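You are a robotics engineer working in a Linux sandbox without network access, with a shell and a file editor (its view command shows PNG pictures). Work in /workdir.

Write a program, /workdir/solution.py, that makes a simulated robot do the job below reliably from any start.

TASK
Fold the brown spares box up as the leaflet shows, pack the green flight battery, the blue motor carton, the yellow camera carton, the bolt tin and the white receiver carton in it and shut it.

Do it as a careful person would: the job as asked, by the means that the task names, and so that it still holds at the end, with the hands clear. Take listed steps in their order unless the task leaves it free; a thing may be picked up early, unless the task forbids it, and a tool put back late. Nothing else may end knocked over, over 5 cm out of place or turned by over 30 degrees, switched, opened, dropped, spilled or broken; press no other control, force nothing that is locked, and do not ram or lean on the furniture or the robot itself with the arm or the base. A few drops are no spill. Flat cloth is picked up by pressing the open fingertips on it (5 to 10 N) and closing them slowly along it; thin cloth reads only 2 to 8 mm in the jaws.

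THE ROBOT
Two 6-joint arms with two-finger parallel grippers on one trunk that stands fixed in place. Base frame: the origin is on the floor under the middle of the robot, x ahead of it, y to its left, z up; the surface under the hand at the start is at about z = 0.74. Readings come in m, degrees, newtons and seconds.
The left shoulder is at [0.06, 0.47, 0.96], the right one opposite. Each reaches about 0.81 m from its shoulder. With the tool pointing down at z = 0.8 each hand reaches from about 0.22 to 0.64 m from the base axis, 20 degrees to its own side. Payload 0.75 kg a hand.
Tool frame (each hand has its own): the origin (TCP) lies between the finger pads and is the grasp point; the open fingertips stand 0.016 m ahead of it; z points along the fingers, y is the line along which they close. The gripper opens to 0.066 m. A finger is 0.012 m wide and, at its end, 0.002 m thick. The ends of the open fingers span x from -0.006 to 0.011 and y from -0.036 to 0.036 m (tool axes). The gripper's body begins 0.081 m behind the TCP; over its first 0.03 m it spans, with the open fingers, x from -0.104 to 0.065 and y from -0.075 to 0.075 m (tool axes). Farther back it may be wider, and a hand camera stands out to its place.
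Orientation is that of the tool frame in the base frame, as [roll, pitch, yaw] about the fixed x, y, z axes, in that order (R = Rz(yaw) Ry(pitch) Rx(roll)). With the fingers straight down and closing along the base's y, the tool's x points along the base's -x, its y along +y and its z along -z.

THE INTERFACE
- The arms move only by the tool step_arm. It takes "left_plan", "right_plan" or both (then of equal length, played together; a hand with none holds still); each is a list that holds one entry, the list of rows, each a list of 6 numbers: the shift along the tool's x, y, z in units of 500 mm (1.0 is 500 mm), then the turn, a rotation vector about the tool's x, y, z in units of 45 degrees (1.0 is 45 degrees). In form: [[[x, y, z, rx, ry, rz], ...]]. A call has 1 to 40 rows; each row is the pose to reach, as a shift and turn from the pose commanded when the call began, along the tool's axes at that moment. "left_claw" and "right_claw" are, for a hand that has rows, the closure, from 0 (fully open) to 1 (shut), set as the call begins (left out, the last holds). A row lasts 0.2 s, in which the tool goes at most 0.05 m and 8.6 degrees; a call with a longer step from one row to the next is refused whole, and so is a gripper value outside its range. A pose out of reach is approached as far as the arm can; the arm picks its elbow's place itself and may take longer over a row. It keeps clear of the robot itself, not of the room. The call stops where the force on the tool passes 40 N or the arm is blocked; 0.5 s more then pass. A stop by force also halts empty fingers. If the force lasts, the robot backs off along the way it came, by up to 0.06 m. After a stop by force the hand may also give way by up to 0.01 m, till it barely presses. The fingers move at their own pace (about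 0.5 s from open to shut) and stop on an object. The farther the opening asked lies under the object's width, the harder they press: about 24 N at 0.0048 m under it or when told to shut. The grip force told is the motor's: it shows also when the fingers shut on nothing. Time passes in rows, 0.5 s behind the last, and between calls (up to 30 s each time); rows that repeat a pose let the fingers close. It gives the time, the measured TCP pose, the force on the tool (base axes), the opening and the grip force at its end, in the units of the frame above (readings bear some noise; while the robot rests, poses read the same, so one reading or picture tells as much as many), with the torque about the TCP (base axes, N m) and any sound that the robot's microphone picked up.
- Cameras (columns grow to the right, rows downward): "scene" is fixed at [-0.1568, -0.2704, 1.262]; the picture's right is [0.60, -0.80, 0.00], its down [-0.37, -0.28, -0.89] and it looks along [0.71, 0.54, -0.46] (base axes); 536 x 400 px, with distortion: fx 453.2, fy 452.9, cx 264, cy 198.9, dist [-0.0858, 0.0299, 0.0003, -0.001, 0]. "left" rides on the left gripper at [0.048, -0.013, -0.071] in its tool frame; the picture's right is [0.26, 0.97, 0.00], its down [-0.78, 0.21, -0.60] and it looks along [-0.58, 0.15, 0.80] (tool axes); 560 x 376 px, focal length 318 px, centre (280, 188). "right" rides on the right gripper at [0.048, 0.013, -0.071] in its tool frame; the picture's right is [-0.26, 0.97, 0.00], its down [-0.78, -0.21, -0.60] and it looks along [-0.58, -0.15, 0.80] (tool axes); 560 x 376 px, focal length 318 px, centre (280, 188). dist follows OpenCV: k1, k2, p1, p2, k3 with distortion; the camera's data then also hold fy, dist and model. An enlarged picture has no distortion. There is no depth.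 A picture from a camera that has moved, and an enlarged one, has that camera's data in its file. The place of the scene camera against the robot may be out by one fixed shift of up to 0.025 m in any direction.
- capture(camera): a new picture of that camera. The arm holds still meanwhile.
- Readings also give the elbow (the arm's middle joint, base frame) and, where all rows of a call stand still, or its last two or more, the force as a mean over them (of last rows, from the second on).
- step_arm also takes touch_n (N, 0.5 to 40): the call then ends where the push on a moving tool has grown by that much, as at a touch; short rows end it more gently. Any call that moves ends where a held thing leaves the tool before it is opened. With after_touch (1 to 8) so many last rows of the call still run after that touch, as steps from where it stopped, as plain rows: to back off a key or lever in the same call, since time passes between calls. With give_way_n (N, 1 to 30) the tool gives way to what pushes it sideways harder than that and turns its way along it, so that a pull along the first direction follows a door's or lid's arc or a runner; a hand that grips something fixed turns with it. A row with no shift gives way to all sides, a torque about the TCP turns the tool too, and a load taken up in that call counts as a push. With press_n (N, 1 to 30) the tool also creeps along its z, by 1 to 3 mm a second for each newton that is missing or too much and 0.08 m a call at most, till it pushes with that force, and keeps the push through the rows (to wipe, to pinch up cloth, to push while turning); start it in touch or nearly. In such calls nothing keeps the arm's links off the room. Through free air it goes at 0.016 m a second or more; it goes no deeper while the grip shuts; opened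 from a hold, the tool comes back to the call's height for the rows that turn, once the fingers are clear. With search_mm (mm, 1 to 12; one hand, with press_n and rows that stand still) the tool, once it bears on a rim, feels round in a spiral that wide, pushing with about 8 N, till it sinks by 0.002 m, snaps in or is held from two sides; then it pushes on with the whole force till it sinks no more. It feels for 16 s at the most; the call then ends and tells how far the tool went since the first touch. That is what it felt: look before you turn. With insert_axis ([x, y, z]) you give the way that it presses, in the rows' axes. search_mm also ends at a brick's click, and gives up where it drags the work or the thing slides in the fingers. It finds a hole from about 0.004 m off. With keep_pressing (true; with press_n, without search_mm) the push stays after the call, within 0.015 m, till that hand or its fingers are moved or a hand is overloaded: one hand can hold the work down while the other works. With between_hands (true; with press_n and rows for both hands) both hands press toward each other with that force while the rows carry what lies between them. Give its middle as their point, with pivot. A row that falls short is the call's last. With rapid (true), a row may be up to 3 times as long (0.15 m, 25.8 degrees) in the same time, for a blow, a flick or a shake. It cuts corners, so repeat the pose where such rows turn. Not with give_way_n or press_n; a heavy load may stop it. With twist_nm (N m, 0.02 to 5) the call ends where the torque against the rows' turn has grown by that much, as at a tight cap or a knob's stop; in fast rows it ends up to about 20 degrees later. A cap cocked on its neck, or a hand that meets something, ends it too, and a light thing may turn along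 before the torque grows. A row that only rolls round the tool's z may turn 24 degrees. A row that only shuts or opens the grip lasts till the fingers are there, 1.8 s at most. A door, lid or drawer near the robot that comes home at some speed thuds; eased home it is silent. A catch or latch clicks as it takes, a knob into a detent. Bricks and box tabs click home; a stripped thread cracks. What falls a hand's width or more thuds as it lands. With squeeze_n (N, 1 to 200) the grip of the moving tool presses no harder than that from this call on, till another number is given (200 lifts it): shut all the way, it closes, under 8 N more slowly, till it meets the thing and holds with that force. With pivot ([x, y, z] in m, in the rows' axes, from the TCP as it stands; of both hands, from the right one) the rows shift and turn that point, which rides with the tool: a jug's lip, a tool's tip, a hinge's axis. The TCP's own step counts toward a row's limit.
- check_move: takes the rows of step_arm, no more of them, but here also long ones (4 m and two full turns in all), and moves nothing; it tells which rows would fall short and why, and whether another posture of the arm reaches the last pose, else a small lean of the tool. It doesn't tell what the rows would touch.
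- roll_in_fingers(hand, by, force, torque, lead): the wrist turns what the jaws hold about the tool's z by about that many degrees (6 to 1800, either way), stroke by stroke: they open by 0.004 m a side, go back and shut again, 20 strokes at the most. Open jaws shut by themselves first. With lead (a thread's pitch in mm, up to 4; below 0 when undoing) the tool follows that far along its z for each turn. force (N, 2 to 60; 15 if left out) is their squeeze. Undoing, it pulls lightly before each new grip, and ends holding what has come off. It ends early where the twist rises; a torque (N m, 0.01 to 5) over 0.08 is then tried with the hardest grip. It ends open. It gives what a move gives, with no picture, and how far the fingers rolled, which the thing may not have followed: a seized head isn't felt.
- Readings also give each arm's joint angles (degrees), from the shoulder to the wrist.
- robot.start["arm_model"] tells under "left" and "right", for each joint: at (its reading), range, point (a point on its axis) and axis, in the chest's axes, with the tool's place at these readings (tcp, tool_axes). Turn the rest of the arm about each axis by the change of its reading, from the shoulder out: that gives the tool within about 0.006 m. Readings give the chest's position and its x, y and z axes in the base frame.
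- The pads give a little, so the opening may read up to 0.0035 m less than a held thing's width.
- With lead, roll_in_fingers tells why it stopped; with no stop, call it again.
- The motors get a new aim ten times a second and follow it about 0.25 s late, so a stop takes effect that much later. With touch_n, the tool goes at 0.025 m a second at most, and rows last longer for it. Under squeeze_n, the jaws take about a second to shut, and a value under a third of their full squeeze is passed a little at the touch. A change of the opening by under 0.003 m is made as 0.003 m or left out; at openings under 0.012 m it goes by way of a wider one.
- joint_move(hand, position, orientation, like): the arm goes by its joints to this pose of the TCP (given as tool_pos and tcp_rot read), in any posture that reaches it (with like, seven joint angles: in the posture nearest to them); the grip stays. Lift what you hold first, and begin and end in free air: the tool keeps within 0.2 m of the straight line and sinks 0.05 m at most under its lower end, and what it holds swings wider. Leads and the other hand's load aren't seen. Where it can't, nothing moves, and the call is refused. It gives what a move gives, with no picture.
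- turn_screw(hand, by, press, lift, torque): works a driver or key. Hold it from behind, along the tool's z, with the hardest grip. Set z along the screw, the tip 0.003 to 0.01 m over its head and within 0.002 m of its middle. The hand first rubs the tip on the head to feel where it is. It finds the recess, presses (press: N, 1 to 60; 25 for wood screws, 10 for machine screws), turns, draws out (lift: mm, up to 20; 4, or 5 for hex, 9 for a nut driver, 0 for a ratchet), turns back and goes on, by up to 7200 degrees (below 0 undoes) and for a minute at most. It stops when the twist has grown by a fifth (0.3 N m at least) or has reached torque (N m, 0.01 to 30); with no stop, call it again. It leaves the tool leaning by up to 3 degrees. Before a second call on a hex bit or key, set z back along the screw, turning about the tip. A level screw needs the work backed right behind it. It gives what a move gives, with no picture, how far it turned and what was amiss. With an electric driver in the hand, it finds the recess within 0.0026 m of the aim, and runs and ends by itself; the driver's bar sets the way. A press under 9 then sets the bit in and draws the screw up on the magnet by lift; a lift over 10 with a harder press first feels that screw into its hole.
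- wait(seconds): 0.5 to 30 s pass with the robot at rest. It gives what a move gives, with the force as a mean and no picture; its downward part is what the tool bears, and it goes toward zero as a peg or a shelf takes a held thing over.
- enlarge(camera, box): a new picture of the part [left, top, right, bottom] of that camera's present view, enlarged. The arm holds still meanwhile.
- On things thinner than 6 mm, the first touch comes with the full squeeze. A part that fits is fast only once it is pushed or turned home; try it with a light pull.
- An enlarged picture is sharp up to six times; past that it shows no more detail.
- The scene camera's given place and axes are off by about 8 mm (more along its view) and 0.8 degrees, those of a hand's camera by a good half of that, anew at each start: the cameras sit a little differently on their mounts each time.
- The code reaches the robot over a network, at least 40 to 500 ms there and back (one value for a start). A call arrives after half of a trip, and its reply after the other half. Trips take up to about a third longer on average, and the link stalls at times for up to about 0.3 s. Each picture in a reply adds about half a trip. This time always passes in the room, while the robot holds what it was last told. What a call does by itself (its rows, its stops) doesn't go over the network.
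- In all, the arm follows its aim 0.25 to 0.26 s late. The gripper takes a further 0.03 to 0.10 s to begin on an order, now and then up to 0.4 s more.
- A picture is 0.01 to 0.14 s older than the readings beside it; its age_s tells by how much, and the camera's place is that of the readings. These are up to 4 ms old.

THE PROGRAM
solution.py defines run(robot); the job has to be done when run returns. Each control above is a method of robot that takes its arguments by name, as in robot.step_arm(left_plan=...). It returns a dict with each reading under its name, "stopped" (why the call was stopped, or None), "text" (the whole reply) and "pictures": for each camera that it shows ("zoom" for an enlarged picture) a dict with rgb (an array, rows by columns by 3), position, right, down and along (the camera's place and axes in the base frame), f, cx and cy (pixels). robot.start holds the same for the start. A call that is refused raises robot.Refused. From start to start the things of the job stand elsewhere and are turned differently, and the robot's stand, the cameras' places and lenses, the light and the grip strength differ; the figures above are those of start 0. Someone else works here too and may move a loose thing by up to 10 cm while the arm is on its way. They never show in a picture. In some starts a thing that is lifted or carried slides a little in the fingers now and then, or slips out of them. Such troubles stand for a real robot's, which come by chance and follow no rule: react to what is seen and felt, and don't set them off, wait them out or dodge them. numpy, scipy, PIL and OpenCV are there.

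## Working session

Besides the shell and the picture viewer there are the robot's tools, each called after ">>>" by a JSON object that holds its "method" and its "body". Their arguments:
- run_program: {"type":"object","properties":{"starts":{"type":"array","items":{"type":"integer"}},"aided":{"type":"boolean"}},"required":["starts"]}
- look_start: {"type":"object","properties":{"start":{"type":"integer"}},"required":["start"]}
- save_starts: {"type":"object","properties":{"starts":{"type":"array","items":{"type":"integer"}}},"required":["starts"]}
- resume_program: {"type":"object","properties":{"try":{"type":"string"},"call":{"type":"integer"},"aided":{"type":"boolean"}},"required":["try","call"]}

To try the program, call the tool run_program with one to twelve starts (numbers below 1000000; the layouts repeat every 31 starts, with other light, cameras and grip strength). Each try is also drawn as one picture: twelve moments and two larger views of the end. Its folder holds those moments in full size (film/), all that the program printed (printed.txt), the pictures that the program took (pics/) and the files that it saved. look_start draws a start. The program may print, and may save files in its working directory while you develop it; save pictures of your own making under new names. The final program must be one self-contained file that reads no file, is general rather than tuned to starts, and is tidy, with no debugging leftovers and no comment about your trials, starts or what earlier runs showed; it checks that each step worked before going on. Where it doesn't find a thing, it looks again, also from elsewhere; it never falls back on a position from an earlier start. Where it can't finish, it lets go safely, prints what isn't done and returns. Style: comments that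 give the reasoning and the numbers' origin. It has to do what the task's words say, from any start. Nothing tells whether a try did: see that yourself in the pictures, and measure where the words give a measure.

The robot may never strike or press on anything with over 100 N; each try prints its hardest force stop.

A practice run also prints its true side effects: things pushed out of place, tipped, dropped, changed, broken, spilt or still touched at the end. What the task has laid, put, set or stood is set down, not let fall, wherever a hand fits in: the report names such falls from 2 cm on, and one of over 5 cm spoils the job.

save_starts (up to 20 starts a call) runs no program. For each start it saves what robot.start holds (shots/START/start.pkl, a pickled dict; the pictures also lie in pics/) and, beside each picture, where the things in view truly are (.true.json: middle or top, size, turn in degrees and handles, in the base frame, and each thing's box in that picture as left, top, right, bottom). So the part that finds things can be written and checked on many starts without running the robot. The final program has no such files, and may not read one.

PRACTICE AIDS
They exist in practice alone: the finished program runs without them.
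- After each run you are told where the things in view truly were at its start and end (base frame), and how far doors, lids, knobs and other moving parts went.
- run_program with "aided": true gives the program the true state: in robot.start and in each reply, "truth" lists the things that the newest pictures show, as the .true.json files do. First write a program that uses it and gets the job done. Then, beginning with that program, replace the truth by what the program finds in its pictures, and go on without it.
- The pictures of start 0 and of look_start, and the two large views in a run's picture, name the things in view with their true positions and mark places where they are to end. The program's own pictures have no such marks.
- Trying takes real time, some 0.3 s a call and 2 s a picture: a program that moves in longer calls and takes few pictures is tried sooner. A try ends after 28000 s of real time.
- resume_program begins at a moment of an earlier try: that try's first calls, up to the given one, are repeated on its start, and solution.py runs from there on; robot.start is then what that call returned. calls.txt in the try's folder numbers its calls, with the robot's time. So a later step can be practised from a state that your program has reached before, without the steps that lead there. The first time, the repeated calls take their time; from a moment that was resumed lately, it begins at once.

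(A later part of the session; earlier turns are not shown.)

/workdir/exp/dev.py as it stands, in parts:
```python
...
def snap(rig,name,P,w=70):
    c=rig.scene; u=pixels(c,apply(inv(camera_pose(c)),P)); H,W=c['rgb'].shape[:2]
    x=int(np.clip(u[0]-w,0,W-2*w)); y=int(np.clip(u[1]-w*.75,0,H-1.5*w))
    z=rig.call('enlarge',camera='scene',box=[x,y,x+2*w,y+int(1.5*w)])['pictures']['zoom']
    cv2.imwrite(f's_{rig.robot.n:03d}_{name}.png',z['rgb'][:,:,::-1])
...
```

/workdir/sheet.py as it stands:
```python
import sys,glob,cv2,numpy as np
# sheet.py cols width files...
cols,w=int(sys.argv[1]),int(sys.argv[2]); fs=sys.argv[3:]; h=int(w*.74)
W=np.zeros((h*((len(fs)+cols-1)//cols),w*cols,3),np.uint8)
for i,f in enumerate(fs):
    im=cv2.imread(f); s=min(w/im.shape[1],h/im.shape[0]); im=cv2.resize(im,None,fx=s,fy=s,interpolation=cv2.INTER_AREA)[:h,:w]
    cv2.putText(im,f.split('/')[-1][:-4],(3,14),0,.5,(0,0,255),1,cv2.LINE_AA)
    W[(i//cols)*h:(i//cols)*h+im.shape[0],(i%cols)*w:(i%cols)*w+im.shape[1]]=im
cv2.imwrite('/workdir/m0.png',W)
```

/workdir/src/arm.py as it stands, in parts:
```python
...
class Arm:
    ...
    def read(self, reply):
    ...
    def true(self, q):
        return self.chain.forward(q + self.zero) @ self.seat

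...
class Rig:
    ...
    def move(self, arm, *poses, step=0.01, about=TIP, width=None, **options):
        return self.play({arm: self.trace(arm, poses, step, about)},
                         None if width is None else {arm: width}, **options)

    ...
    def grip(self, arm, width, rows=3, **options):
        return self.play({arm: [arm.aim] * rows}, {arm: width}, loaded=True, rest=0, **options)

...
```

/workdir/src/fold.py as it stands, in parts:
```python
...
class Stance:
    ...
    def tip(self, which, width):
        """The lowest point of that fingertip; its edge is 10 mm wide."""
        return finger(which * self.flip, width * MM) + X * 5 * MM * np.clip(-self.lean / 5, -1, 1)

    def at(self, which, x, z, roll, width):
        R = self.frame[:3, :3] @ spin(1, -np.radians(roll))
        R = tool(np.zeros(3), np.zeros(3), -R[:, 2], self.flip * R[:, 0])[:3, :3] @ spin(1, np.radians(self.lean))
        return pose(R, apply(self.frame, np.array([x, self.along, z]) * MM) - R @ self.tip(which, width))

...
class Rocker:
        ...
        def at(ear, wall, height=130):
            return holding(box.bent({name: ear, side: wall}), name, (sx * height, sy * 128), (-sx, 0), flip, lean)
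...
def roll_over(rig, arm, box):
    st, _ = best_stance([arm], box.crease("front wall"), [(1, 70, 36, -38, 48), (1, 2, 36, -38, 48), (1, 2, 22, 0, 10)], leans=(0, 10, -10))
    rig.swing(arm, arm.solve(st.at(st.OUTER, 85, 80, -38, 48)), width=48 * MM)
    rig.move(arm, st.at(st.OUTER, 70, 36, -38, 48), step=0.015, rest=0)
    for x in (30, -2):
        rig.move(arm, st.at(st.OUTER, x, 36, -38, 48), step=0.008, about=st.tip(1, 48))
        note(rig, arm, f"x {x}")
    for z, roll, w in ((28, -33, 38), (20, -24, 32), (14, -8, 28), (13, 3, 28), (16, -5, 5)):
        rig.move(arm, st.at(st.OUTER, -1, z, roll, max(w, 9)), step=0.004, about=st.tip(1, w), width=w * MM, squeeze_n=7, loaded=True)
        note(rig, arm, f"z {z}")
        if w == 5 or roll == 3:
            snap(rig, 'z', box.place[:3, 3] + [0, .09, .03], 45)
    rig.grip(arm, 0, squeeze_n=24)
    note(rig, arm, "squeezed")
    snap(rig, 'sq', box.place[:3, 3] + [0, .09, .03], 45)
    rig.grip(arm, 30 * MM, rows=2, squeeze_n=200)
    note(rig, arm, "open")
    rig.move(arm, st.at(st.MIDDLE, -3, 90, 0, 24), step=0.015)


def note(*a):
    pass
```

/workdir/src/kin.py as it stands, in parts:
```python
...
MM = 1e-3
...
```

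```bash
cd /workdir && cat src/kin.py && cat src/arm.py
```

```text
import numpy as np
import cv2
from scipy.optimize import least_squares
from scipy.spatial.transform import Rotation as Rot

MM = 1e-3
X, Y, Z = np.eye(3)


# ---------------------------------------------------------------- geometry

def unit(v):
    v = np.asarray(v, float)
    return v / np.linalg.norm(v)


def rot(axis, deg):
    return cv2.Rodrigues(unit(axis) * np.radians(deg))[0]


def rotvec(R):
    return Rot.from_matrix(R).as_rotvec()


def pose(R=None, p=(0, 0, 0)):
    T = np.eye(4)
    if R is not None:
        T[:3, :3] = R
    T[:3, 3] = p
    return T


def inv(T):
    return pose(T[:3, :3].T, -T[:3, :3].T @ T[:3, 3])


def apply(T, points):
    return np.asarray(points, float) @ T[:3, :3].T + T[:3, 3]


def nudge(x):
    """The pose of a shift x[:3] (m) and a rotation vector x[3:] (radians)."""
    return pose(cv2.Rodrigues(np.array(x[3:6], float))[0], x[:3])


def hinge(point, axis, deg):
    R = rot(axis, deg)
    return pose(R, point - R @ np.asarray(point, float))


def shifted(T, d):
    return pose(T[:3, :3], T[:3, 3] + d)


def gap(A, B):
    """Distance (m) and angle (degrees) between two poses."""
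    c = (np.trace(A[:3, :3].T @ B[:3, :3]) - 1) / 2
    return np.linalg.norm(A[:3, 3] - B[:3, 3]), np.degrees(np.arccos(np.clip(c, -1, 1)))


def blend(A, B, t, about=(0, 0, 0)):
    """The pose at t between A and B; the point 'about' (tool axes) goes straight."""
    R = A[:3, :3] @ cv2.Rodrigues(t * rotvec(A[:3, :3].T @ B[:3, :3]))[0]
    return pose(R, (1 - t) * apply(A, about) + t * apply(B, about) - R @ about)


def spin(i, a):
    """Rotation by a (radians) about the coordinate axis i."""
    j, k = (i + 1) % 3, (i + 2) % 3
    R = np.eye(3)
    R[j, j] = R[k, k] = np.cos(a)
    R[k, j] = np.sin(a)
    R[j, k] = -R[k, j]
    return R


class Chain:
    """Kinematics of one arm. The link lengths are those of robot.start["arm_model"];
    its third joint is fixed and left out. The right arm mirrors the left."""

    UPPER, FORE, HAND = np.array([0.06, 0, 0.3]), 0.3, 0.2
    FLANGE = np.array([[0, 0, 1.0], [0, 1, 0], [-1, 0, 0]])

    def __init__(self, side, start):
        model = start["arm_model"][side]
        self.sign = -1.0 if side == "left" else 1.0
        self.shoulder = np.add(model["point"][1], start["chest position"])
        self.limits = np.radians(np.delete(model["range"], 2, 0))

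    def links(self, q):
        """Tool pose, joint axes and a point on each axis."""
        s = self.sign
        waist = spin(2, s * q[0])
        elbow = self.shoulder + waist @ spin(1, q[1]) @ self.UPPER
        fore = waist @ spin(1, q[1] + q[2] - np.pi / 2)
        wrist = elbow + fore[:, 0] * self.FORE
        rolled = fore @ spin(0, s * q[3])
        hand = rolled @ spin(1, q[4]) @ spin(0, s * q[5])
        axes = [s * Z, waist[:, 1], waist[:, 1], s * fore[:, 0], rolled[:, 1], s * hand[:, 0]]
        points = [self.shoulder, self.shoulder, elbow, wrist, wrist, wrist]
        return pose(hand @ self.FLANGE, wrist + hand[:, 0] * self.HAND), np.array(axes), np.array(points)

    def forward(self, q):
        return self.links(q)[0]

    def inverse(self, T, near=None):
        """Joint angles for T with the elbow up, or None. Of the two wrist postures it takes
        the one nearest to 'near', else the one with the wrist bent down."""
        s = self.sign
        w = T[:3, 3] - T[:3, 2] * self.HAND - self.shoulder
        heading, r, d = np.arctan2(w[1], w[0]), np.hypot(w[0], w[1]), np.linalg.norm(w)
        upper = np.linalg.norm(self.UPPER)
        c = (upper ** 2 + d ** 2 - self.FORE ** 2) / (2 * upper * d)
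        if abs(c) > 1:
            return None
        lean = np.arctan2(r, w[2]) - np.arccos(c) - np.arctan2(self.UPPER[0], self.UPPER[2])
        elbow = spin(1, lean) @ self.UPPER
        pitch = np.arctan2(elbow[2] - w[2], r - elbow[0])
        M = (spin(2, heading) @ spin(1, pitch)).T @ T[:3, :3] @ self.FLANGE.T
        both = [np.array([s * heading, lean, pitch - lean + np.pi / 2,
                          s * np.arctan2(k * M[1, 0], -k * M[2, 0]),
                          k * np.arccos(np.clip(M[0, 0], -1, 1)),
                          s * np.arctan2(k * M[0, 1], k * M[0, 2])]) for k in (1, -1)]
        return both[0] if near is None else min(both, key=lambda q: np.abs(q - near).sum())
from kin import *
# ---------------------------------------------------------------- the arms

class Trouble(Exception):
    """A step did not work."""


class Stopped(Trouble):
    """The robot ended a move by itself."""


class Slipped(Stopped):
    """What the fingers held has left them."""


# The fingers as the scene camera shows them (tool axes, m): each ends in an edge 10 mm wide and
# 1.3 mm thick, 16 mm ahead of the TCP. From there back the inner face falls away by 0.095, the
# outer face by 0.43, and the two narrow sides by 0.2 (+x) and 0.35 (-x).
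TIP = np.array([3.6, 0, 16]) * MM
OPEN = 66 * MM


def finger(k, width=OPEN):
    """The middle of the inner edge of the fingertip on the side k (+1 or -1) of the tool's y."""
    return TIP + [0, k * width / 2, 0]


def claw_for(width):
    return float(np.clip(1 - width / OPEN, 0, 1))


def tool(point, at, along, across):
    """Tool pose with its own 'point' at 'at', the fingers along 'along', y near 'across'."""
    z = unit(along)
    y = unit(across - z * np.dot(across, z))
    R = np.c_[np.cross(y, z), y, z]
    return pose(R, at - R @ point)


class Arm:
    """One arm, driven by where its fingers truly are.

    A joint comes to rest short of its command by its friction and its sag, both measured from
    commands and readings in free air, so every row is sent that much farther. The zero errors
    of the joints and the camera's seat are found anew at each start (see calibrate)."""

    FRICTION = np.radians([0.16, 1.09, 0.43, 0.08, 0.16, 0.11])
    SAG = np.radians([0, 2.75, 1.8, 2.07, 2.45, 0])  # per metre of level lever
    STIFFNESS = np.array([170, 195, 300, 75, 135, 10.0])  # N m per radian
    press, press_at = 0.0, TIP  # newtons with which this point of the tool bears down
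    drag = np.zeros(3)  # how hard it pulls along the table meanwhile, as a share of that
    lost = False  # after a stop the commanded pose is known to some millimetres only

    def __init__(self, side, start):
        self.side = side
        self.chain = Chain(side, start)
        self.zero = np.zeros(6)   # true joint angles less the readings
        self.seat = np.eye(4)     # true tool frame in the frame that the joints give
        self.read(start)
        self.told_mount = inv(self.reading) @ camera_pose(start["pictures"][side])
        self.mount = self.told_mount
        self.command = self.reading
        self.aim = self.q         # joint angles last aimed at
        self.slack = np.zeros(6)  # where each joint stands in its friction band, -1 to 1
        self.drift = np.zeros(3)  # what the command has to lie beside the model's

    def read(self, reply):
        R = Rot.from_euler("xyz", reply[self.side + "_tcp_rot"], degrees=True).as_matrix()
        self.reading = pose(R, reply[self.side + "_tool_pos"])
        coarse = np.radians(np.delete(reply[self.side + "_joint angles"], 2))
        fine = self.chain.inverse(self.reading, coarse)
        self.q = fine if fine is not None and np.abs(fine - coarse).max() < 0.03 else coarse
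        self.width = reply[self.side + "_gripper_width"]
        self.force = np.array(reply[self.side + "_ft_force"])

    def true(self, q):
        return self.chain.forward(q + self.zero) @ self.seat

    @property
    def now(self):
        return self.true(self.q)

    @property
    def goal(self):
        return self.true(self.aim)

    def solve(self, T, near=None):
        q = self.chain.inverse(T @ inv(self.seat), near)
        return None if q is None else q - self.zero

    def margin(self, q):
        """How many degrees q keeps from the joints' ends, a straight elbow (11.3) and the
        wrist's singular posture; below 0 it should not be used."""
        if q is None:
            return -180.0
        low, high = self.chain.limits.T
        return np.degrees(min((q - low).min() - 0.07, (high - q).min() - 0.07, q[2] - 0.40, q[4] - 0.14))

    def sag(self, q):
        T, axes, points = self.chain.links(q)
        loads = np.array([points[3]] * 3 + [T[:3, 3]] * 3)
        return self.SAG * (np.cross(loads - points, Z) * axes).sum(1)

    def lean(self, q):
        """How far each joint is to be sent beyond q for the hand to bear down."""
        T, axes, points = self.chain.links(q)
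        force = self.press * (self.drag - Z)
        return np.cross(axes, apply(T, self.press_at) - points) @ force / self.STIFFNESS

    def lead(self, q, slack):
        """How far each joint is to be sent ahead for its friction. The shoulder's grows with the
        arm's weight on it; where the hand bears down, the table carries much of that."""
        wrist = self.chain.links(q)[2][3] - self.chain.shoulder
        lead = self.FRICTION * slack
        lead[1] *= (0.33 + 1.8 * np.hypot(*wrist[:2])) * (1 - min(self.press / 17, 1) * (0.7 if slack[1] < 0 else 0.2))
        return lead

    def rows(self, path, loaded):
        """Commands for a path of joint angles. Under load the reading lags on purpose, so the
        path goes on from the last aim; in free air it goes on from the reading."""
        last, slack, out = self.aim if loaded else self.q, self.slack, []
        for q in path:
            slack = np.clip(slack + (q - last) / np.radians(0.1), -1, 1)
            T = self.chain.forward(q + self.sag(q) + self.lean(q) + self.lead(q, slack))
            out.append((shifted(T, self.drift), q, slack))
            last = q
        return out


class Rig:
    """The robot with both its arms."""

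    ROW, TURN = 0.048, 8.3  # the most that a row may go, m and degrees

    def __init__(self, robot):
        self.robot = robot
        self.left, self.right = self.arms = [Arm(s, robot.start) for s in ("left", "right")]
        self.text = ""

    def call(self, name, **args):
        reply = getattr(self.robot, name)(**args)
        if "left_tool_pos" in reply:
            for arm in self.arms:
                arm.read(reply)
            self.text += reply["text"]
        return reply

    def jump(self, arm, q):
        """Go by the joints, in free air. It also makes the commanded pose known exactly."""
        T = arm.chain.forward(q + arm.sag(q))
        self.call("joint_move", hand=arm.side, position=T[:3, 3].tolist(),
                  orientation=Rot.from_matrix(T[:3, :3]).as_euler("xyz", degrees=True).tolist(),
                  like=np.insert(np.degrees(q), 2, 0).tolist())
        arm.command, arm.aim, arm.drift, arm.lost = T, q, np.zeros(3), False
        arm.slack = np.clip((q - arm.q) / arm.FRICTION, -1, 1)

    def play(self, paths, width=None, loaded=False, rest=1, **options):
        """Send {arm: joint angles for each row}."""
        n = max(len(p) for p in paths.values()) + rest
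        plans = {a: a.rows(list(p) + [p[-1]] * (n - len(p)), loaded) for a, p in paths.items()}
        steps = {a: [] for a in plans}
        for i in range(n):  # split the rows that the friction's lead has made too long
            before = {a: plans[a][i - 1][0] if i else a.command for a in plans}
            parts = max(int(max(np.divide(gap(before[a], plans[a][i][0]), (self.ROW, self.TURN)))) + 1
                        for a in plans)
            for a in plans:
                T, q, slack = plans[a][i]
                steps[a] += [(blend(before[a], T, (k + 1) / parts), q, slack) for k in range(parts)]
        for a, w in (width or {}).items():
            options[a.side + "_claw"] = claw_for(w)
        for first in range(0, len(next(iter(steps.values()))), 40):
            args = dict(options)
            for a in steps:
                moves = [inv(a.command) @ s[0] for s in steps[a][first:first + 40]]
                args[a.side + "_plan"] = [[np.r_[D[:3, 3] / 0.5, np.degrees(rotvec(D[:3, :3])) / 45].tolist()
                                           for D in moves]]
            stopped = self.call("step_arm", **args)["stopped"]
            if stopped:  # both hands' commands are now their measured poses
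                for a in self.arms:
                    a.command, a.aim = a.chain.forward(a.q + a.sag(a.q)), a.q
                    a.slack, a.press, a.lost = np.zeros(6), 0.0, True
                raise (Slipped if "left the tool" in stopped else Stopped)(stopped)
            for a in steps:
                a.command, a.aim, a.slack = steps[a][first:first + 40][-1]

    def trace(self, arm, poses, step=0.01, about=TIP):
        """Joint angles along straight lines through the poses, 'step' m (or 300 degrees
        for each metre of it) a row."""
        T, q, path = arm.goal, arm.aim, []
        for goal in poses:
            d = np.linalg.norm(apply(goal, about) - apply(T, about))
            n = int(max(d / step, gap(T, goal)[1] / min(7.0, 500 * step))) + 1
            for k in range(n):
                q = arm.solve(blend(T, goal, (k + 1) / n, about), q)
                if q is None:
                    raise Trouble(f"the {arm.side} hand does not reach {goal[:3, 3].round(3)}")
                path.append(q)
            T = goal
        return path

    def move(self, arm, *poses, step=0.01, about=TIP, width=None, **options):
        return self.play({arm: self.trace(arm, poses, step, about)},
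                         None if width is None else {arm: width}, **options)

    def swing(self, arm, q, width=None):
        """A free move, straight in the joints."""
        n = 1
        while True:
            path = [arm.aim + (q - arm.aim) * k / n for k in range(n + 1)]
            T = [arm.true(p) for p in path]
            if all(np.all(np.less(gap(a, b), (0.035, 7.5))) for a, b in zip(T, T[1:])):
                break
            n += 1 + n // 4
        return self.play({arm: path[1:]}, None if width is None else {arm: width})

    def settle(self, arm, within=1 * MM, about=TIP, tries=4):
        """In free air, bring the reading to the aim; returns what is left."""
        for i in range(tries + 1):
            off = apply(arm.goal, about) - apply(arm.now, about)
            if np.linalg.norm(off) < within or i == tries:
                return off
            arm.drift = np.clip(arm.drift + 0.6 * off, -0.02, 0.02)
            self.play({arm: [arm.aim]})

    def grip(self, arm, width, rows=3, **options):
        return self.play({arm: [arm.aim] * rows}, {arm: width}, loaded=True, rest=0, **options)

    def look(self, arm):
        """A picture of the hand's camera, with the joint angles at which it was taken."""
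        shot = dict(self.call("capture", camera=arm.side)["pictures"][arm.side])
        q = arm.chain.inverse(camera_pose(shot) @ inv(arm.told_mount), arm.q)
        shot["q"] = arm.q if q is None else q
        shot["pose"] = arm.true(shot["q"]) @ arm.mount
        return shot


def camera_pose(shot):
    U, _, V = np.linalg.svd(np.c_[shot["right"], shot["down"], shot["along"]])
    return pose(U @ V, shot["position"])
```

```bash
cd /workdir && cat src/see.py src/survey.py && cat exp/dev.py && cat exp/e25.py && cat b l parts.txt
```

```text
from arm import *
# ---------------------------------------------------------------- pictures

def pixels(shot, points):
    """Columns and rows of points given in the camera's axes."""
    z = np.maximum(points[..., 2], 1e-3)
    x, y = points[..., 0] / z, points[..., 1] / z
    if "dist" in shot:
        k1, k2, p1, p2, k3 = shot["dist"]
        r2 = np.minimum(x * x + y * y, 1.5)
        s = 1 + k1 * r2 + k2 * r2 ** 2 + k3 * r2 ** 3
        x, y = x * s + 2 * p1 * x * y + p2 * (r2 + 2 * x * x), y * s + p1 * (r2 + 2 * y * y) + 2 * p2 * x * y
    return np.stack([shot["f"] * x + shot["cx"], shot.get("fy", shot["f"]) * y + shot["cy"]], -1) - 0.5


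def sample(image, uv):
    uv = uv.astype(np.float32)
    return cv2.remap(image, uv[..., 0], uv[..., 1], cv2.INTER_LINEAR, borderMode=cv2.BORDER_REPLICATE)


def in_view(shot, uv, rim=3):
    h, w = shot["rgb"].shape[:2]
    return (uv[..., 0] > rim) & (uv[..., 0] < w - 1 - rim) & (uv[..., 1] > rim) & (uv[..., 1] < h - 1 - rim)


def layers(shot):
    """Brightness and brownness. Card is far redder than blue under any lamp; the table, the
    walls and the robot are grey. The 60 keeps the grain of dark places down."""
    if "light" not in shot:
        rgb = shot["rgb"].astype(np.float32)
        shot["light"] = rgb.sum(2)
        shot["brown"] = (rgb[..., 0] - rgb[..., 2]) / (shot["light"] + 60)
    return shot["light"], shot["brown"]


def normals(shot, view, points, along, outward):
    """Pixels of edge points and the edges' normals in the picture, pointing outward."""
    uv = pixels(shot, apply(view, points))
    t = pixels(shot, apply(view, points + along * MM)) - uv
    n = np.c_[t[:, 1], -t[:, 0]] / (np.linalg.norm(t, axis=1)[:, None] + 1e-9)
    out = pixels(shot, apply(view, points + outward * MM)) - uv
    return uv, n * np.sign((n * out).sum(1))[:, None]


def steepest_fall(image, uv, n, reach):
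    """Where, within 'reach' pixels along each normal, the image falls most over 3 pixels."""
    k = np.arange(-reach - 2, reach + 2.1, 0.5)
    lines = uv[:, None] + k[None, :, None] * n[:, None]
    side = np.c_[n[:, 1], -n[:, 0]][:, None]
    values = sum(sample(image, lines + side * d) for d in (-1.5, 0, 1.5)) / 3
    fall = cv2.GaussianBlur(values[:, :-6] - values[:, 6:], (5, 1), 0)
    i, r = fall[:, 1:-1].argmax(1) + 1, np.arange(len(uv))
    a, b, c = fall[r, i - 1], fall[r, i], fall[r, i + 1]
    offset = k[i + 3] + np.clip(0.25 * (a - c) / np.minimum(a - 2 * b + c, -1e-6), -0.5, 0.5)
    return uv + offset[:, None] * n, b


class Edges:
    """Points of a model's edges and where a picture shows them."""

    def __init__(self, shot, points, n, hits, keep):
        self.shot, self.points, self.n, self.hits = shot, points[keep], n[keep], hits[keep]

    def misfit(self, view):
        return ((pixels(self.shot, apply(view, self.points)) - self.hits) * self.n).sum(1)


def finger_edges(shot, view, reach):
    """The outline of the two open fingertips, dark against what lies behind."""
    points, along, outward = [], [], []
    for k in (-1, 1):
        for a, b, out in (((9.0, 35.2, 14), (13.0, 43.8, -6), (1, 0, 0)),
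                          ((7.1, 33, 16), (0.1, 33, 16), (0, -1, 0)),
                          ((-2.1, 33.2, 14), (-10.2, 35.4, -9), (0, -1, 0))):
            a, b, out = np.multiply([a, b, out], [1, k, 1])
            points += list(np.linspace(a, b, 8) * MM)
            along += [unit(b - a)] * 8
            outward += [out] * 8
    points = np.array(points)
    uv, n = normals(shot, view, points, np.array(along), np.array(outward, float))
    hits, rise = steepest_fall(-layers(shot)[0], uv, n, reach)
    return Edges(shot, points, n, hits, rise > 50)


# Half the outline of the flat blank (mm), from a rectified picture of it. Origin: the middle of
# the floor panel, on the table; y runs toward the lid.
HALF = np.array([(36, -200), (38, -203), (69, -203), (71, -200), (90.8, -200), (94.3, -144), (100.3, -144),
                 (100.3, -148), (136.5, -148), (146, -128), (146, -89.2), (148, -89.2), (148, 89.2),
                 (146, 89.2), (146, 128), (136.5, 148), (100.3, 148), (93, 149.6), (101, 151.3), (109.5, 157),
                 (118, 167.5), (127, 182), (135, 197.5), (135, 293), (93, 309.6), (92.7, 316.7), (87, 317),
                 (76, 359.6)]) * MM
OUTLINE = np.vstack([HALF, HALF[::-1] * [-1, 1]])
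CARD = 3 * MM


def rim_points(polygon, step=6 * MM):
    """Points along the sides of a polygon (counter-clockwise), with the sides' directions."""
    points, along = [], []
    for a, b in zip(polygon, np.roll(polygon, -1, 0)):
        length = np.linalg.norm(b - a)
        if length > 8 * MM:
            n = int(length / step)
            points += list(a + (np.arange(n)[:, None] + 0.5) / n * (b - a))
            along += [(b - a) / length] * n
    return np.pad(points, ((0, 0), (0, 1))), np.pad(along, ((0, 0), (0, 1)))


def card_edges(shot, view, points, along, outward, reach):
    """Where card gives way to something grey that is not a dark finger in front of it."""
    light, brown = layers(shot)
    uv, n = normals(shot, view, points, along, outward)
    hits, fall = steepest_fall(brown, uv, n, reach)
    inner, outer = sample(light, hits[:, None] + np.array([-3, 3])[:, None] * n[:, None]).T
    keep = (fall > 0.05) & in_view(shot, hits) & (outer > 0.45 * inner) & (apply(view, points)[:, 2] > 0.03)
    return Edges(shot, points, n, hits, keep)


def blank_edges(shot, view, reach):
    points, along = rim_points(OUTLINE)
    outward = np.cross(along, Z)
    # Where the cut face is in view, the outline is its lower edge.
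    points[:, 2] = np.where(((inv(view)[:3, 3] - points) * outward).sum(1) > 0, 0, CARD)
    return card_edges(shot, view, points, along, outward, reach)


def fit_view(find, shot, view, reaches, doubt=(0.05, 0.1)):
    """Refine the pose of a model in the camera's axes, in ever narrower searches. 'doubt' is
    how far (m, radians) it may go for the cost of one pixel."""
    for reach in reaches:
        edges = find(shot, view, reach)
        x = least_squares(lambda x: np.r_[edges.misfit(nudge(x) @ view), x / np.repeat(doubt, 3)],
                          np.zeros(6), loss="cauchy", f_scale=max(0.4, reach / 8), x_scale=0.01, max_nfev=25).x
        view = nudge(x) @ view
    return view, find(shot, view, reaches[-1])


def on_table(x, y, heading, height):
    return pose(spin(2, heading), (x, y, height))


def calibrate(shots, blank):
    """Find each arm's zero errors and camera seat, and the blank's place, from pictures
    {arm: [shot]} that show the flat blank beyond the open fingers. Returns the blank's pose
    and the median misfit in pixels."""
    seen = {}
    for arm, series in shots.items():
        bright = dict(series[0], rgb=np.percentile([s["rgb"] for s in series], 75, axis=0))
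        bright.pop("light", None)
        starts = [pose(p=(x, y, 0)) @ inv(arm.mount) for x in (-0.006, 0.006) for y in (-0.006, 0.006)]
        fits = [fit_view(finger_edges, bright, v, (20, 10, 5, 2), (0.01, 0.003)) for v in starts]
        tips = max(fits, key=lambda f: (np.abs(f[1].misfit(f[0])) < 0.7).sum())[1]
        views = []
        for shot in series:
            view, edges = fit_view(blank_edges, shot, inv(arm.true(shot["q"]) @ arm.mount) @ blank, (30, 20, 10, 5, 3))
            if (np.abs(edges.misfit(view)) < 0.7).sum() > 50:
                views.append(edges)
        seen[arm] = tips, views
    # The spreads are those of the robot's data sheet: wrist zeros 2 degrees, camera seat 4 mm and
    # 0.4 degrees. A picture's own pose may be off by 0.7 mm and 0.12 degrees (play in the gears).
    spread = np.r_[np.radians([0.6, 0.6, 0.6, 2, 2, 2]), [4 * MM] * 3, np.radians([0.45] * 3), [1 * MM] * 3]
    play = np.r_[[0.7 * MM] * 3, np.radians([0.12] * 3)]
    base = np.r_[blank[:2, 3], np.arctan2(blank[1, 0], blank[0, 0]), blank[2, 3]]

    def whitened(edges, view):
        """The edges' own best view and the matrix that weighs a step from it."""
        fit = least_squares(lambda x: edges.misfit(nudge(x) @ view), np.zeros(6), loss="cauchy", f_scale=0.4, x_scale=0.01)
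        info = fit.jac.T @ fit.jac / 0.6 ** 2 + np.eye(6)
        return nudge(fit.x) @ view, np.linalg.cholesky(np.linalg.inv(np.linalg.inv(info) + np.diag(play ** 2))).T

    measured = {arm: [(e.shot["q"], *whitened(e, inv(arm.true(e.shot["q"]) @ arm.mount) @ blank)) for e in views]
                for arm, (_, views) in seen.items()}

    def unpack(x):
        for i, arm in enumerate(seen):
            v = x[4 + 15 * i:19 + 15 * i] * spread
            arm.zero, arm.seat = v[:6], pose(p=v[12:])
            arm.mount = pose(p=v[6:9]) @ arm.told_mount @ nudge(np.r_[0, 0, 0, v[9:12]])
        return on_table(*(base + x[:4] * [0.03, 0.03, 0.1, 0.002]))

    def misfit(x):
        B, out = unpack(x), [x]
        for arm, (tips, _) in seen.items():
            out.append(tips.misfit(inv(arm.mount)) / 1.0)
            for q, view, weight in measured[arm]:
                D = inv(arm.true(q) @ arm.mount) @ B @ inv(view)
                out.append(weight @ np.r_[D[:3, 3], rotvec(D[:3, :3])])
        return np.concatenate(out)

    fit = least_squares(misfit, np.zeros(4 + 15 * len(seen)), loss="soft_l1", f_scale=2)
    return unpack(fit.x), {arm: len(m) for arm, m in measured.items()}, np.sqrt(np.mean(fit.fun ** 2))
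from see import *
# ---------------------------------------------------------------- looking round

PARK = np.radians([5, 0, 75, 0, 95, 0])  # hand high beside the work, clear of the other arm


def viewpoint(arm, eye, target, right):
    """The tool pose that puts the hand's camera at 'eye', looking at 'target'."""
    z = unit(target - eye)
    x = unit(right - z * np.dot(right, z))
    return pose(np.c_[x, np.cross(z, x), z], eye) @ inv(arm.mount)


def survey_poses(arm, blank, count=7):
    """Views of the blank that lie far apart in the joints, so that each zero error shows."""
    rng, found = np.random.default_rng(0), []
    rim = apply(blank, rim_points(OUTLINE)[0])
    for _ in range(1500):
        target = apply(blank, [0, rng.uniform(-0.05, 0.22), 0])
        eye = target + rng.uniform([-0.2, -0.35, 0.2], [0.1, 0.35, 0.34])
        T = viewpoint(arm, eye, target, rot(Z, rng.uniform(0, 360)) @ X)
        q = arm.solve(T)
        if (arm.margin(q) > 8 and abs(q[3]) < 1.2 and T[2, 2] < -0.55 and T[2, 3] > blank[2, 3] + 0.13
                and 0.29 < T[0, 3] < 0.52 and apply(T, [-0.11, 0, -0.1])[0] < 0.6):
            p = apply(inv(T @ arm.mount), rim)
            # The fingers hide the picture's lower corners.
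            clear = (p[:, 2] > 0) & (np.abs(p[:, 0]) < 0.8 * p[:, 2]) & (np.abs(p[:, 1]) < 0.55 * p[:, 2])
            clear &= (p[:, 1] < -0.2 * p[:, 2]) | (np.abs(p[:, 0]) < 0.35 * p[:, 2])
            found.append((clear.sum(), q))
    found = [q for _, q in sorted(found, key=lambda f: -f[0])[:max(2 * count, len(found) // 2)]]
    chosen = found[:1]
    while len(chosen) < min(count, len(found)):
        chosen.append(max(found, key=lambda q: min(np.linalg.norm((q - c) * [2, 2, 1, 1.5, 1.5, 0.7]) for c in chosen)))
    return sorted(chosen, key=lambda q: q[5])


def survey(rig, blank):
    shots = {}
    for arm in rig.arms:
        rig.jump(arm, PARK)
    for arm in rig.arms:
        shots[arm] = []
        for q in survey_poses(arm, blank):
            rig.swing(arm, q)
            shots[arm].append(rig.look(arm))
        rig.swing(arm, PARK)
    return calibrate(shots, blank)
from survey import *
import pickle, sys, time
np.set_printoptions(precision=1,suppress=True,linewidth=200)
LOG=open('log.txt','w')
def say(*a): print(*a,file=LOG,flush=True)
KNOWN={}
class Spy:
    def __init__(s,robot,n=0): s.r=robot; s.n=n; s.start=robot.start; s.Refused=robot.Refused; s.last=robot.start; s.t=0; s.truth=robot.start.get('truth')
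    def __getattr__(s,name):
        def f(**k):
            s.n+=1; r=getattr(s.r,name)(**k); s.last=r; s.t=r.get('time',s.t); s.truth=r.get('truth',s.truth); s.fresh={t['name'] for t in s.truth or []}; KNOWN.update({t['name'].replace('brown spares box','').strip():t for t in s.truth or []})
            if r.get('stopped'): say('   STOP',s.n,r['stopped'][11:70])
            for l in r['text'].split('\n'):
                if any(w in l for w in ('sound','click','thud','heard','short','slid')): say('   TXT',s.n,l[:200])
            return r
        return f
def checkpoint(name,rig,**extra):
    spy=rig.robot; rig.robot=None
    pickle.dump(dict(n=spy.n,arms=[a.__dict__|{'chain':a.chain.__dict__} for a in rig.arms],extra=extra,known=KNOWN),open(f'ck_{name}.pkl','wb')); rig.robot=spy
    say('CHECKPOINT',name,spy.n)
def restore(robot,path):
    d=pickle.load(open(path,'rb')); rig=Rig.__new__(Rig); rig.robot=Spy(robot,d['n']); rig.text=''; rig.arms=[]; KNOWN.update(d.get('known',{}))
    for v in d['arms']:
        a=Arm.__new__(Arm); a.__dict__=dict(v); a.chain=Chain.__new__(Chain); a.chain.__dict__=v['chain']; rig.arms.append(a)
    rig.left,rig.right=rig.arms
    return rig,d['extra']
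def things(rig): return {t['name'].replace('brown spares box','').strip():t for t in rig.robot.truth or []}
def known(**k):
    for n,v in k.items(): KNOWN.setdefault(n.replace('_',' '),{'now':v})
def true_box(rig):
    b=things(rig)['']; return on_table(*b['centre'][:2],np.radians(b['yaw']),0.74)
def snap(rig,name,P,w=70):
    c=rig.scene; u=pixels(c,apply(inv(camera_pose(c)),P)); H,W=c['rgb'].shape[:2]
    x=int(np.clip(u[0]-w,0,W-2*w)); y=int(np.clip(u[1]-w*.75,0,H-1.5*w))
    z=rig.call('enlarge',camera='scene',box=[x,y,x+2*w,y+int(1.5*w)])['pictures']['zoom']
    cv2.imwrite(f's_{rig.robot.n:03d}_{name}.png',z['rgb'][:,:,::-1])
def report(rig,tag,B=None,pic=False):
    if pic: rig.call('capture',camera='scene')
    T=things(rig); s=' '.join(f"{''.join(w[0] for w in n.split()).upper()}={t['now']:.0f}" for n,t in sorted(T.items()) if 'now' in t and abs(t['now'])>1.5)
    b=T.get('',{}); c=b.get('centre',[0,0,0])
    say(f"[{rig.robot.n} {rig.robot.t:.0f}s] {tag}: {s} box {c[0]*1000:.0f},{c[1]*1000:.0f},{c[2]*1000-740:.0f} {b.get('yaw')}"+(f" t{b.get('tilt')}" if b.get('tilt') else ''))
CUR={}
def box_true(rig):
    """best fit of the box pose to all pivots in the truth (relative to the calibrated start)"""
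    T=things(rig); ang={k:v['now'] for k,v in KNOWN.items() if k in PANELS and 'now' in v}; b=KNOWN['']
    B=on_table(*b['centre'][:2],np.radians(b['yaw']),0.74); pts=[(np.zeros(3),np.array(b['centre']))]
    for k,v in T.items():
        if k in PANELS and 'pivot' in v and k in PIV:
            p=PANELS[k].parent
            if p=='floor' or all(a in ang and abs(ang[a])<3 for a in ([p] if p!='lid' else ['lid','back wall'])): pts.append((np.array(PIV[k])*MM,np.array(v['pivot'])))
    f=lambda x: np.r_[np.concatenate([(apply(on_table(*x,0.74),np.r_[p[:2],0])-q)[:2] for p,q in pts]),(x[2]-np.radians(b['yaw']))*.05]
    x=least_squares(f,[*b['centre'][:2],np.radians(b['yaw'])]).x
    return Box(CUR.get('corr',np.eye(4))@on_table(*x,0.74),ang)
PIV={'right side':(96.5,0),'left side':(-96.5,0),'back wall':(0,91.5),'front wall':(0,-91.5),'lid':(0,142.5),'lid flap':(0,315.5),'right lid wing':(92,229),'left lid wing':(-92,229),'wall top':(0,-142.6)}
def crease_true(rig,name):
    B=Box(box_true(rig).place)
    return B.crease(name)@pose(p=(-.003,0,0)) if name=='inner wall' else B.crease(name)
def ang(rig,name):
    T=things(rig); return round(sum(T.get(n,{}).get('now',np.nan) for n in ([name] if name!='inner wall' else [name,'wall top'])),1)
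def note(rig,st,tag):
    if isinstance(st,Arm):
        report(rig,f"   {tag} w={st.width*1000:.1f} F={st.force.round()} tip={apply(inv(box_true(rig).place)@st.now,TIP)*1000}"); return
    name=CUR['name']; d=apply(inv(st.frame),crease_true(rig,name)[:3,3])*1000; a=st.arm
    CUR.setdefault('trail',[]).append(ang(rig,name))
    print(file=DET,flush=True,end=f"\n{rig.robot.n} {rig.robot.t:.0f}s {tag}: a={ang(rig,name)} in={st.where(-1)-[d[0],0]} out={st.where(1)-[d[0],0]} w={a.width*1000:.1f} g={rig.robot.last.get(a.side+'_grip_force')} F={(st.frame[:3,:3].T@a.force)[::2].round()} mv={d[0]:.0f} "+' '.join(f"{t['now']:.0f}" for n,t in sorted(things(rig).items()) if 'ear' in n))

DET=open('detail.txt','w')
def trail(rig,tag): report(rig,f"{tag} {CUR.pop('trail',[])}")
KEYS=[(-1,-10,0,0,66),(-1,-10,0,44,50),(-1,-10,70,0,66)]
def crease_it(rig,name,length,goal,most,leans=(0,5,-5,10,-10,15,-15,20,-20),arms=None):
    CUR['name']=name; rig.call('capture',camera='scene')
    st,e=best_stance(arms or [rig.left],crease_true(rig,name),KEYS,leans=leans); say('==',name,st.flip,st.lean,round(e)); L=st.arm
    rig.swing(L,L.solve(st.at(-1,-10,90,0,66)),width=OPEN); rig.look(L); fails=0
    for i in range(CUR.get('ops',5)):
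        st.frame=crease_true(rig,name); a=ang(rig,name)
        if a>goal: break
        try:
            if a<5: peel(rig,st,length)
            else: bend(rig,st,length,a,most if a>62 else min(most,136))
        except Stopped:
            note(rig,st,'stopped'); rig.grip(L,OPEN,rows=1,squeeze_n=200); rig.move(L,shifted(L.now,Z*.03))
        rig.look(L); trail(rig,name); fails+=ang(rig,name)<a+5
        if fails>1: raise SystemExit
    rig.move(L,st.at(-1,-10,90,0,66))
from dev import *
def run(robot):
    rig,x=restore(robot,'/workdir/runs/048_start6/ck_u.pkl'); CUR['corr']=x['corr']; rig.scene=x['scene']; L,R=rig.arms
    rig.call('capture',camera='scene')
    roll_over(rig,L,box_true(rig)); report(rig,'rolled',pic=True); checkpoint('f',rig,**x); snap(rig,'end',box_true(rig).place[:3,3]+[0,.09,.03],45)
#!/bin/bash
cd /workdir; python3 build.py src/kin.py src/arm.py src/see.py src/survey.py $(cat parts.txt 2>/dev/null) exp/dev.py "$@"; python3 -c "import ast;ast.parse(open('solution.py').read())"
#!/bin/bash
cd /workdir; rm -f m0.png; d=$(ls -d runs/* | tail -1); echo $d; cat $d/log.txt | sed 's/np.float64//g; s/  */ /g' | cut -c1-${W:-300}; ls $d/s_*.png >/dev/null 2>&1 && python3 sheet.py ${1:-4} ${2:-380} $d/s_*.png
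src/box.py src/fold.py
```

```bash
cd /workdir && cat runs/050_start6/log.txt | cut -c1-260; echo; cat runs/051_start6/log.txt | cut -c1-260; ls runs/050_start6 runs/051_start6; ls pics | head
```

```text
[263 442s]    x 30 w=48.0 F=[12.  5. -5.] tip=[  -1.  -103.5   53.3]: FW=58 IW=10 LFE=80 RFE=81 WT=78 box 426,350,2 172.0
[264 444s]    x -2 w=48.4 F=[11.  8. -3.] tip=[ -1.7 -76.6  54.5]: FW=86 IW=10 LFE=101 LS=78 RFE=100 RS=78 WT=62 box 426,350,1 172.0
[265 446s]    z 28 w=39.0 F=[6. 4. 3.] tip=[ -2.9 -75.3  46.4]: FW=92 IW=14 LFE=110 LS=84 RFE=110 RS=84 WT=67 box 426,350,1 172.0
[266 448s]    z 20 w=34.7 F=[ 1.  4. 16.] tip=[ -3.7 -76.4  41.9]: FW=91 IW=18 LFE=109 LS=90 RFE=109 RS=90 WT=79 box 426,350,1 172.0
[268 450s]    z 18 w=22.2 F=[7. 4. 7.] tip=[ -5.7 -82.1  31.3]: FW=90 IW=45 LFE=91 LS=90 RFE=91 RS=90 WT=98 box 426,350,1 172.0
[269 452s]    z 18 w=18.3 F=[10. -3.  3.] tip=[ -5.9 -83.7  28.1]: FW=90 IW=59 LFE=90 LS=90 RFE=90 RS=90 WT=98 box 426,350,1 172.0
[271 454s]    squeezed w=17.5 F=[ 3. -1. -0.] tip=[ -6.  -83.9  28.2]: FW=90 IW=60 LFE=90 LS=90 RFE=90 RS=90 WT=98 box 426,350,1 172.0
[273 455s]    open w=30.0 F=[-1. -1.  2.] tip=[ -5.6 -84.   28.6]: FW=90 IW=50 LFE=90 LS=90 RFE=90 RS=90 WT=97 box 426,350,1 172.0
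[275 457s] rolled: FW=50 IW=31 LFE=82 RFE=81 WT=68 box 426,350,2 172.0
CHECKPOINT f 275

[263 442s]    x 30 w=48.0 F=[10.  5. -5.] tip=[  -0.6 -103.9   53.2]: FW=59 IW=10 LFE=81 RFE=81 WT=78 box 426,350,2 172.0
[264 444s]    x -2 w=48.4 F=[10.  8. -2.] tip=[ -1.8 -76.5  54.3]: FW=86 IW=10 LFE=101 LS=78 RFE=101 RS=78 WT=61 box 426,350,1 172.0
[265 446s]    z 28 w=39.4 F=[7. 3. 2.] tip=[ -3.1 -75.1  46.3]: FW=92 IW=14 LFE=111 LS=84 RFE=111 RS=84 WT=68 box 426,350,1 172.0
[266 448s]    z 20 w=34.7 F=[ 0.  4. 15.] tip=[ -3.3 -76.7  42. ]: FW=91 IW=18 LFE=108 LS=90 RFE=108 RS=90 WT=79 box 426,350,1 172.0
[267 451s]    z 14 w=30.4 F=[-7.  4. 34.] tip=[ -4.3 -77.3  42.6]: FW=91 IW=27 LFE=105 LS=92 RFE=105 RS=92 WT=81 box 429,349,1 172.0
   STOP 268 row 4 (left hand): the force on the tool passed its limit a
runs/050_start6:
calls.txt
ck_f.pkl
detail.txt
film
film.png
log.txt
pics
printed.txt
s_267_z.png
s_270_z.png
s_272_sq.png
s_276_end.png
solution.py

runs/051_start6:
calls.txt
detail.txt
film
film.png
log.txt
pics
printed.txt
solution.py
```

View /workdir/start0/pics/000_scene.png

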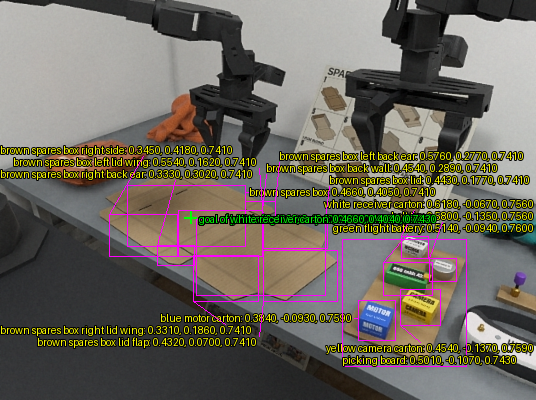

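```bash
cd /workdir && python3 sheet.py 2 640 runs/050_start6/s_*.png && python3 - <<'E'
import json
t=json.load(open('/workdir/shots/6/000_scene.true.json')) if __import__('os').path.exists('/workdir/shots/6/000_scene.true.json') else None
import glob
print(glob.glob('/workdir/shots/6/**',recursive=True))
E
```

```text
['/workdir/shots/6/', '/workdir/shots/6/start.pkl', '/workdir/shots/6/pics', '/workdir/shots/6/pics/000_scene.png', '/workdir/shots/6/pics/000_left.json', '/workdir/shots/6/pics/000_left.png', '/workdir/shots/6/pics/000_scene.json', '/workdir/shots/6/pics/000_scene.true.json', '/workdir/shots/6/pics/000_right.true.json', '/workdir/shots/6/pics/000_right.png', '/workdir/shots/6/pics/000_left.true.json', '/workdir/shots/6/pics/000_right.json']
```

View /workdir/m0.png

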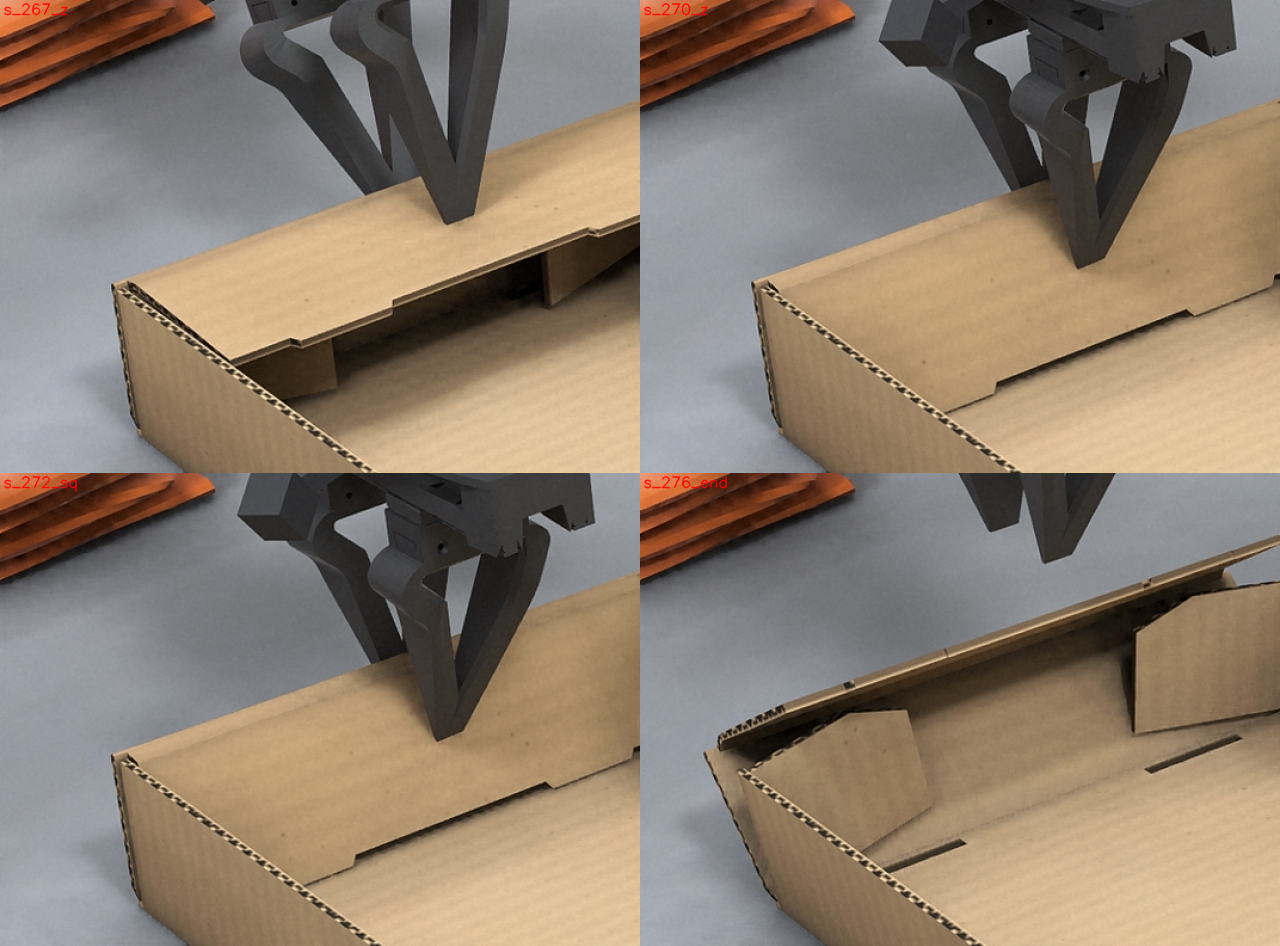

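```bash
cd /workdir && python3 - <<'E'
import re
s=open('src/fold.py').read()
a=s.index("    for z, roll, w in ((28, -33, 38)"); b=s.index("def note(*a)")
s=s[:a]+'''    for z, roll, w, sq in ((28, -33, 38, 7), (20, -24, 31, 7), (19, -10, 21, 7), (22, 0, 20, 7), (24, 3, 29, 200), (11, 5, 29, 200), (13, -3, 0, 24)):
        rig.move(arm, st.at(st.OUTER, -1 if sq == 7 else 0, z, roll, max(w, 9)), step=0.004, about=st.tip(1, w), width=w * MM, squeeze_n=sq, loaded=True)
        note(rig, arm, f"z {z}")
        if z < 15:
            snap(rig, 'z', box.place[:3, 3] + [0, .09, .03], 45)
    rig.grip(arm, 0, squeeze_n=24)
    note(rig, arm, "squeezed")
    rig.grip(arm, 14 * MM, rows=2, squeeze_n=200)
    note(rig, arm, "open")
    snap(rig, 'sq', box.place[:3, 3] + [0, .09, .03], 45)
    rig.grip(arm, 30 * MM, rows=2, squeeze_n=200)
    note(rig, arm, "open")
    rig.move(arm, st.at(st.MIDDLE, -3, 90, 0, 24), step=0.015)


'''+s[b:]
open('src/fold.py','w').write(s)
E
./b exp/e25.py
```

```text
(no output)
```

>>> {"method": "resume_program", "body": {"try": "048_start6", "call": 259, "aided": true}}

```text
start 6: the program ran to its end; ended at 464 s after 21 calls; force stops 0; side effects: spares box flap is still touched; picture: runs/052_start6/film.png
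truly, at the start (base frame, m): brown spares box middle [0.454, 0.377, 0.741], turned 167.0 degrees; green flight battery middle [0.484, -0.095, 0.76], turned -89.0 degrees; brown spares box inside top [0.454, 0.375, 0.743], turned 167.0 degrees; blue motor carton middle [0.354, -0.08, 0.759], turned -88.0 degrees; yellow camera carton middle [0.419, -0.132, 0.759], turned -97.0 degrees; bolt tin middle [0.544, -0.144, 0.756], turned -92.0 degrees; white receiver carton middle [0.59, -0.081, 0.756], turned -98.0 degrees; picking board middle [0.469, -0.107, 0.743], turned -92.0 degrees; brown spares box back wall middle [0.428, 0.263, 0.741], turned to -0.0 degrees (shut 90.0, open 0.0); video goggles middle [0.414, -0.29, 0.766], turned -90.0 degrees; brown spares box lid flap middle [0.378, 0.049, 0.741], turned to 0.0 degrees (shut 90.0, open 0.0); brown spares box lid middle [0.402, 0.154, 0.741], turned to 0.0 degrees (shut 90.0, open 0.0); brown spares box right back ear middle [0.309, 0.291, 0.741], turned to 0.0 degrees (shut 90.0, open 0.0); brown spares box left back ear middle [0.547, 0.236, 0.741], turned to 0.0 degrees (shut 90.0, open 0.0); brown spares box right lid wing middle [0.293, 0.176, 0.741], turned to 0.0 degrees (shut 90.0, open 0.0); brown spares box left lid wing middle [0.511, 0.125, 0.741], turned to 0.0 degrees (shut 90.0, open 0.0)
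truly, at the end (base frame, m): brown spares box middle [0.427, 0.35, 0.741], turned 172.0 degrees; green flight battery middle [0.484, -0.095, 0.76], turned -89.0 degrees; brown spares box inside top [0.427, 0.348, 0.743], turned 172.0 degrees; blue motor carton middle [0.354, -0.08, 0.759], turned -88.0 degrees; yellow camera carton middle [0.419, -0.132, 0.759], turned -97.0 degrees; bolt tin middle [0.544, -0.144, 0.756], turned -92.0 degrees; white receiver carton middle [0.59, -0.081, 0.756], turned -98.0 degrees; brown spares box lid flap middle [0.381, 0.016, 0.741], turned to -0.1 degrees (shut 90.0, open 0.0); brown spares box inner wall middle [0.44, 0.447, 0.798], turned to 34.7 degrees (shut 90.0, open 0.0); brown spares box wall top middle [0.444, 0.471, 0.784], turned to 67.9 degrees (shut 90.0, open 0.0); brown spares box front wall middle [0.442, 0.457, 0.761], turned to 50.8 degrees (shut 90.0, open 0.0); brown spares box left front ear middle [0.51, 0.432, 0.77], turned to 81.9 degrees (shut 90.0, open 0.0); brown spares box lid middle [0.395, 0.123, 0.741], turned to -0.0 degrees (shut 90.0, open 0.0); brown spares box right front ear middle [0.369, 0.452, 0.771], turned to 81.1 degrees (shut 90.0, open 0.0); brown spares box left lid wing middle [0.506, 0.104, 0.742], turned to 0.2 degrees (shut 90.0, open 0.0); brown spares box right lid wing middle [0.284, 0.135, 0.742], turned to 0.2 degrees (shut 90.0, open 0.0)
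truly, parts that move: brown spares box back wall turns from 90 (shut) to 0 (open) degrees: -0 at the start, -0 to -0 on the way, -0 at the end; brown spares box lid flap turns from 90 (shut) to 0 (open) degrees: 0 at the start, -0.1 to 0.3 on the way, -0.1 at the end; brown spares box lid turns from 90 (shut) to 0 (open) degrees: 0 at the start, -0.1 to 0 on the way, -0 at the end; brown spares box right back ear turns from 90 (shut) to 0 (open) degrees: 0 at the start, 0 to 0 on the way, 0 at the end; brown spares box left back ear turns from 90 (shut) to 0 (open) degrees: 0 at the start, 0 to 0 on the way, 0 at the end; brown spares box right lid wing turns from 90 (shut) to 0 (open) degrees: 0 at the start, 0 to 0.2 on the way, 0.2 at the end; brown spares box left lid wing turns from 90 (shut) to 0 (open) degrees: 0 at the start, 0 to 0.2 on the way, 0.2 at the end; brown spares box inner wall turns from 90 (shut) to 0 (open) degrees: 10.3 at the start, 9.8 to 64.7 on the way, 34.7 at the end
```

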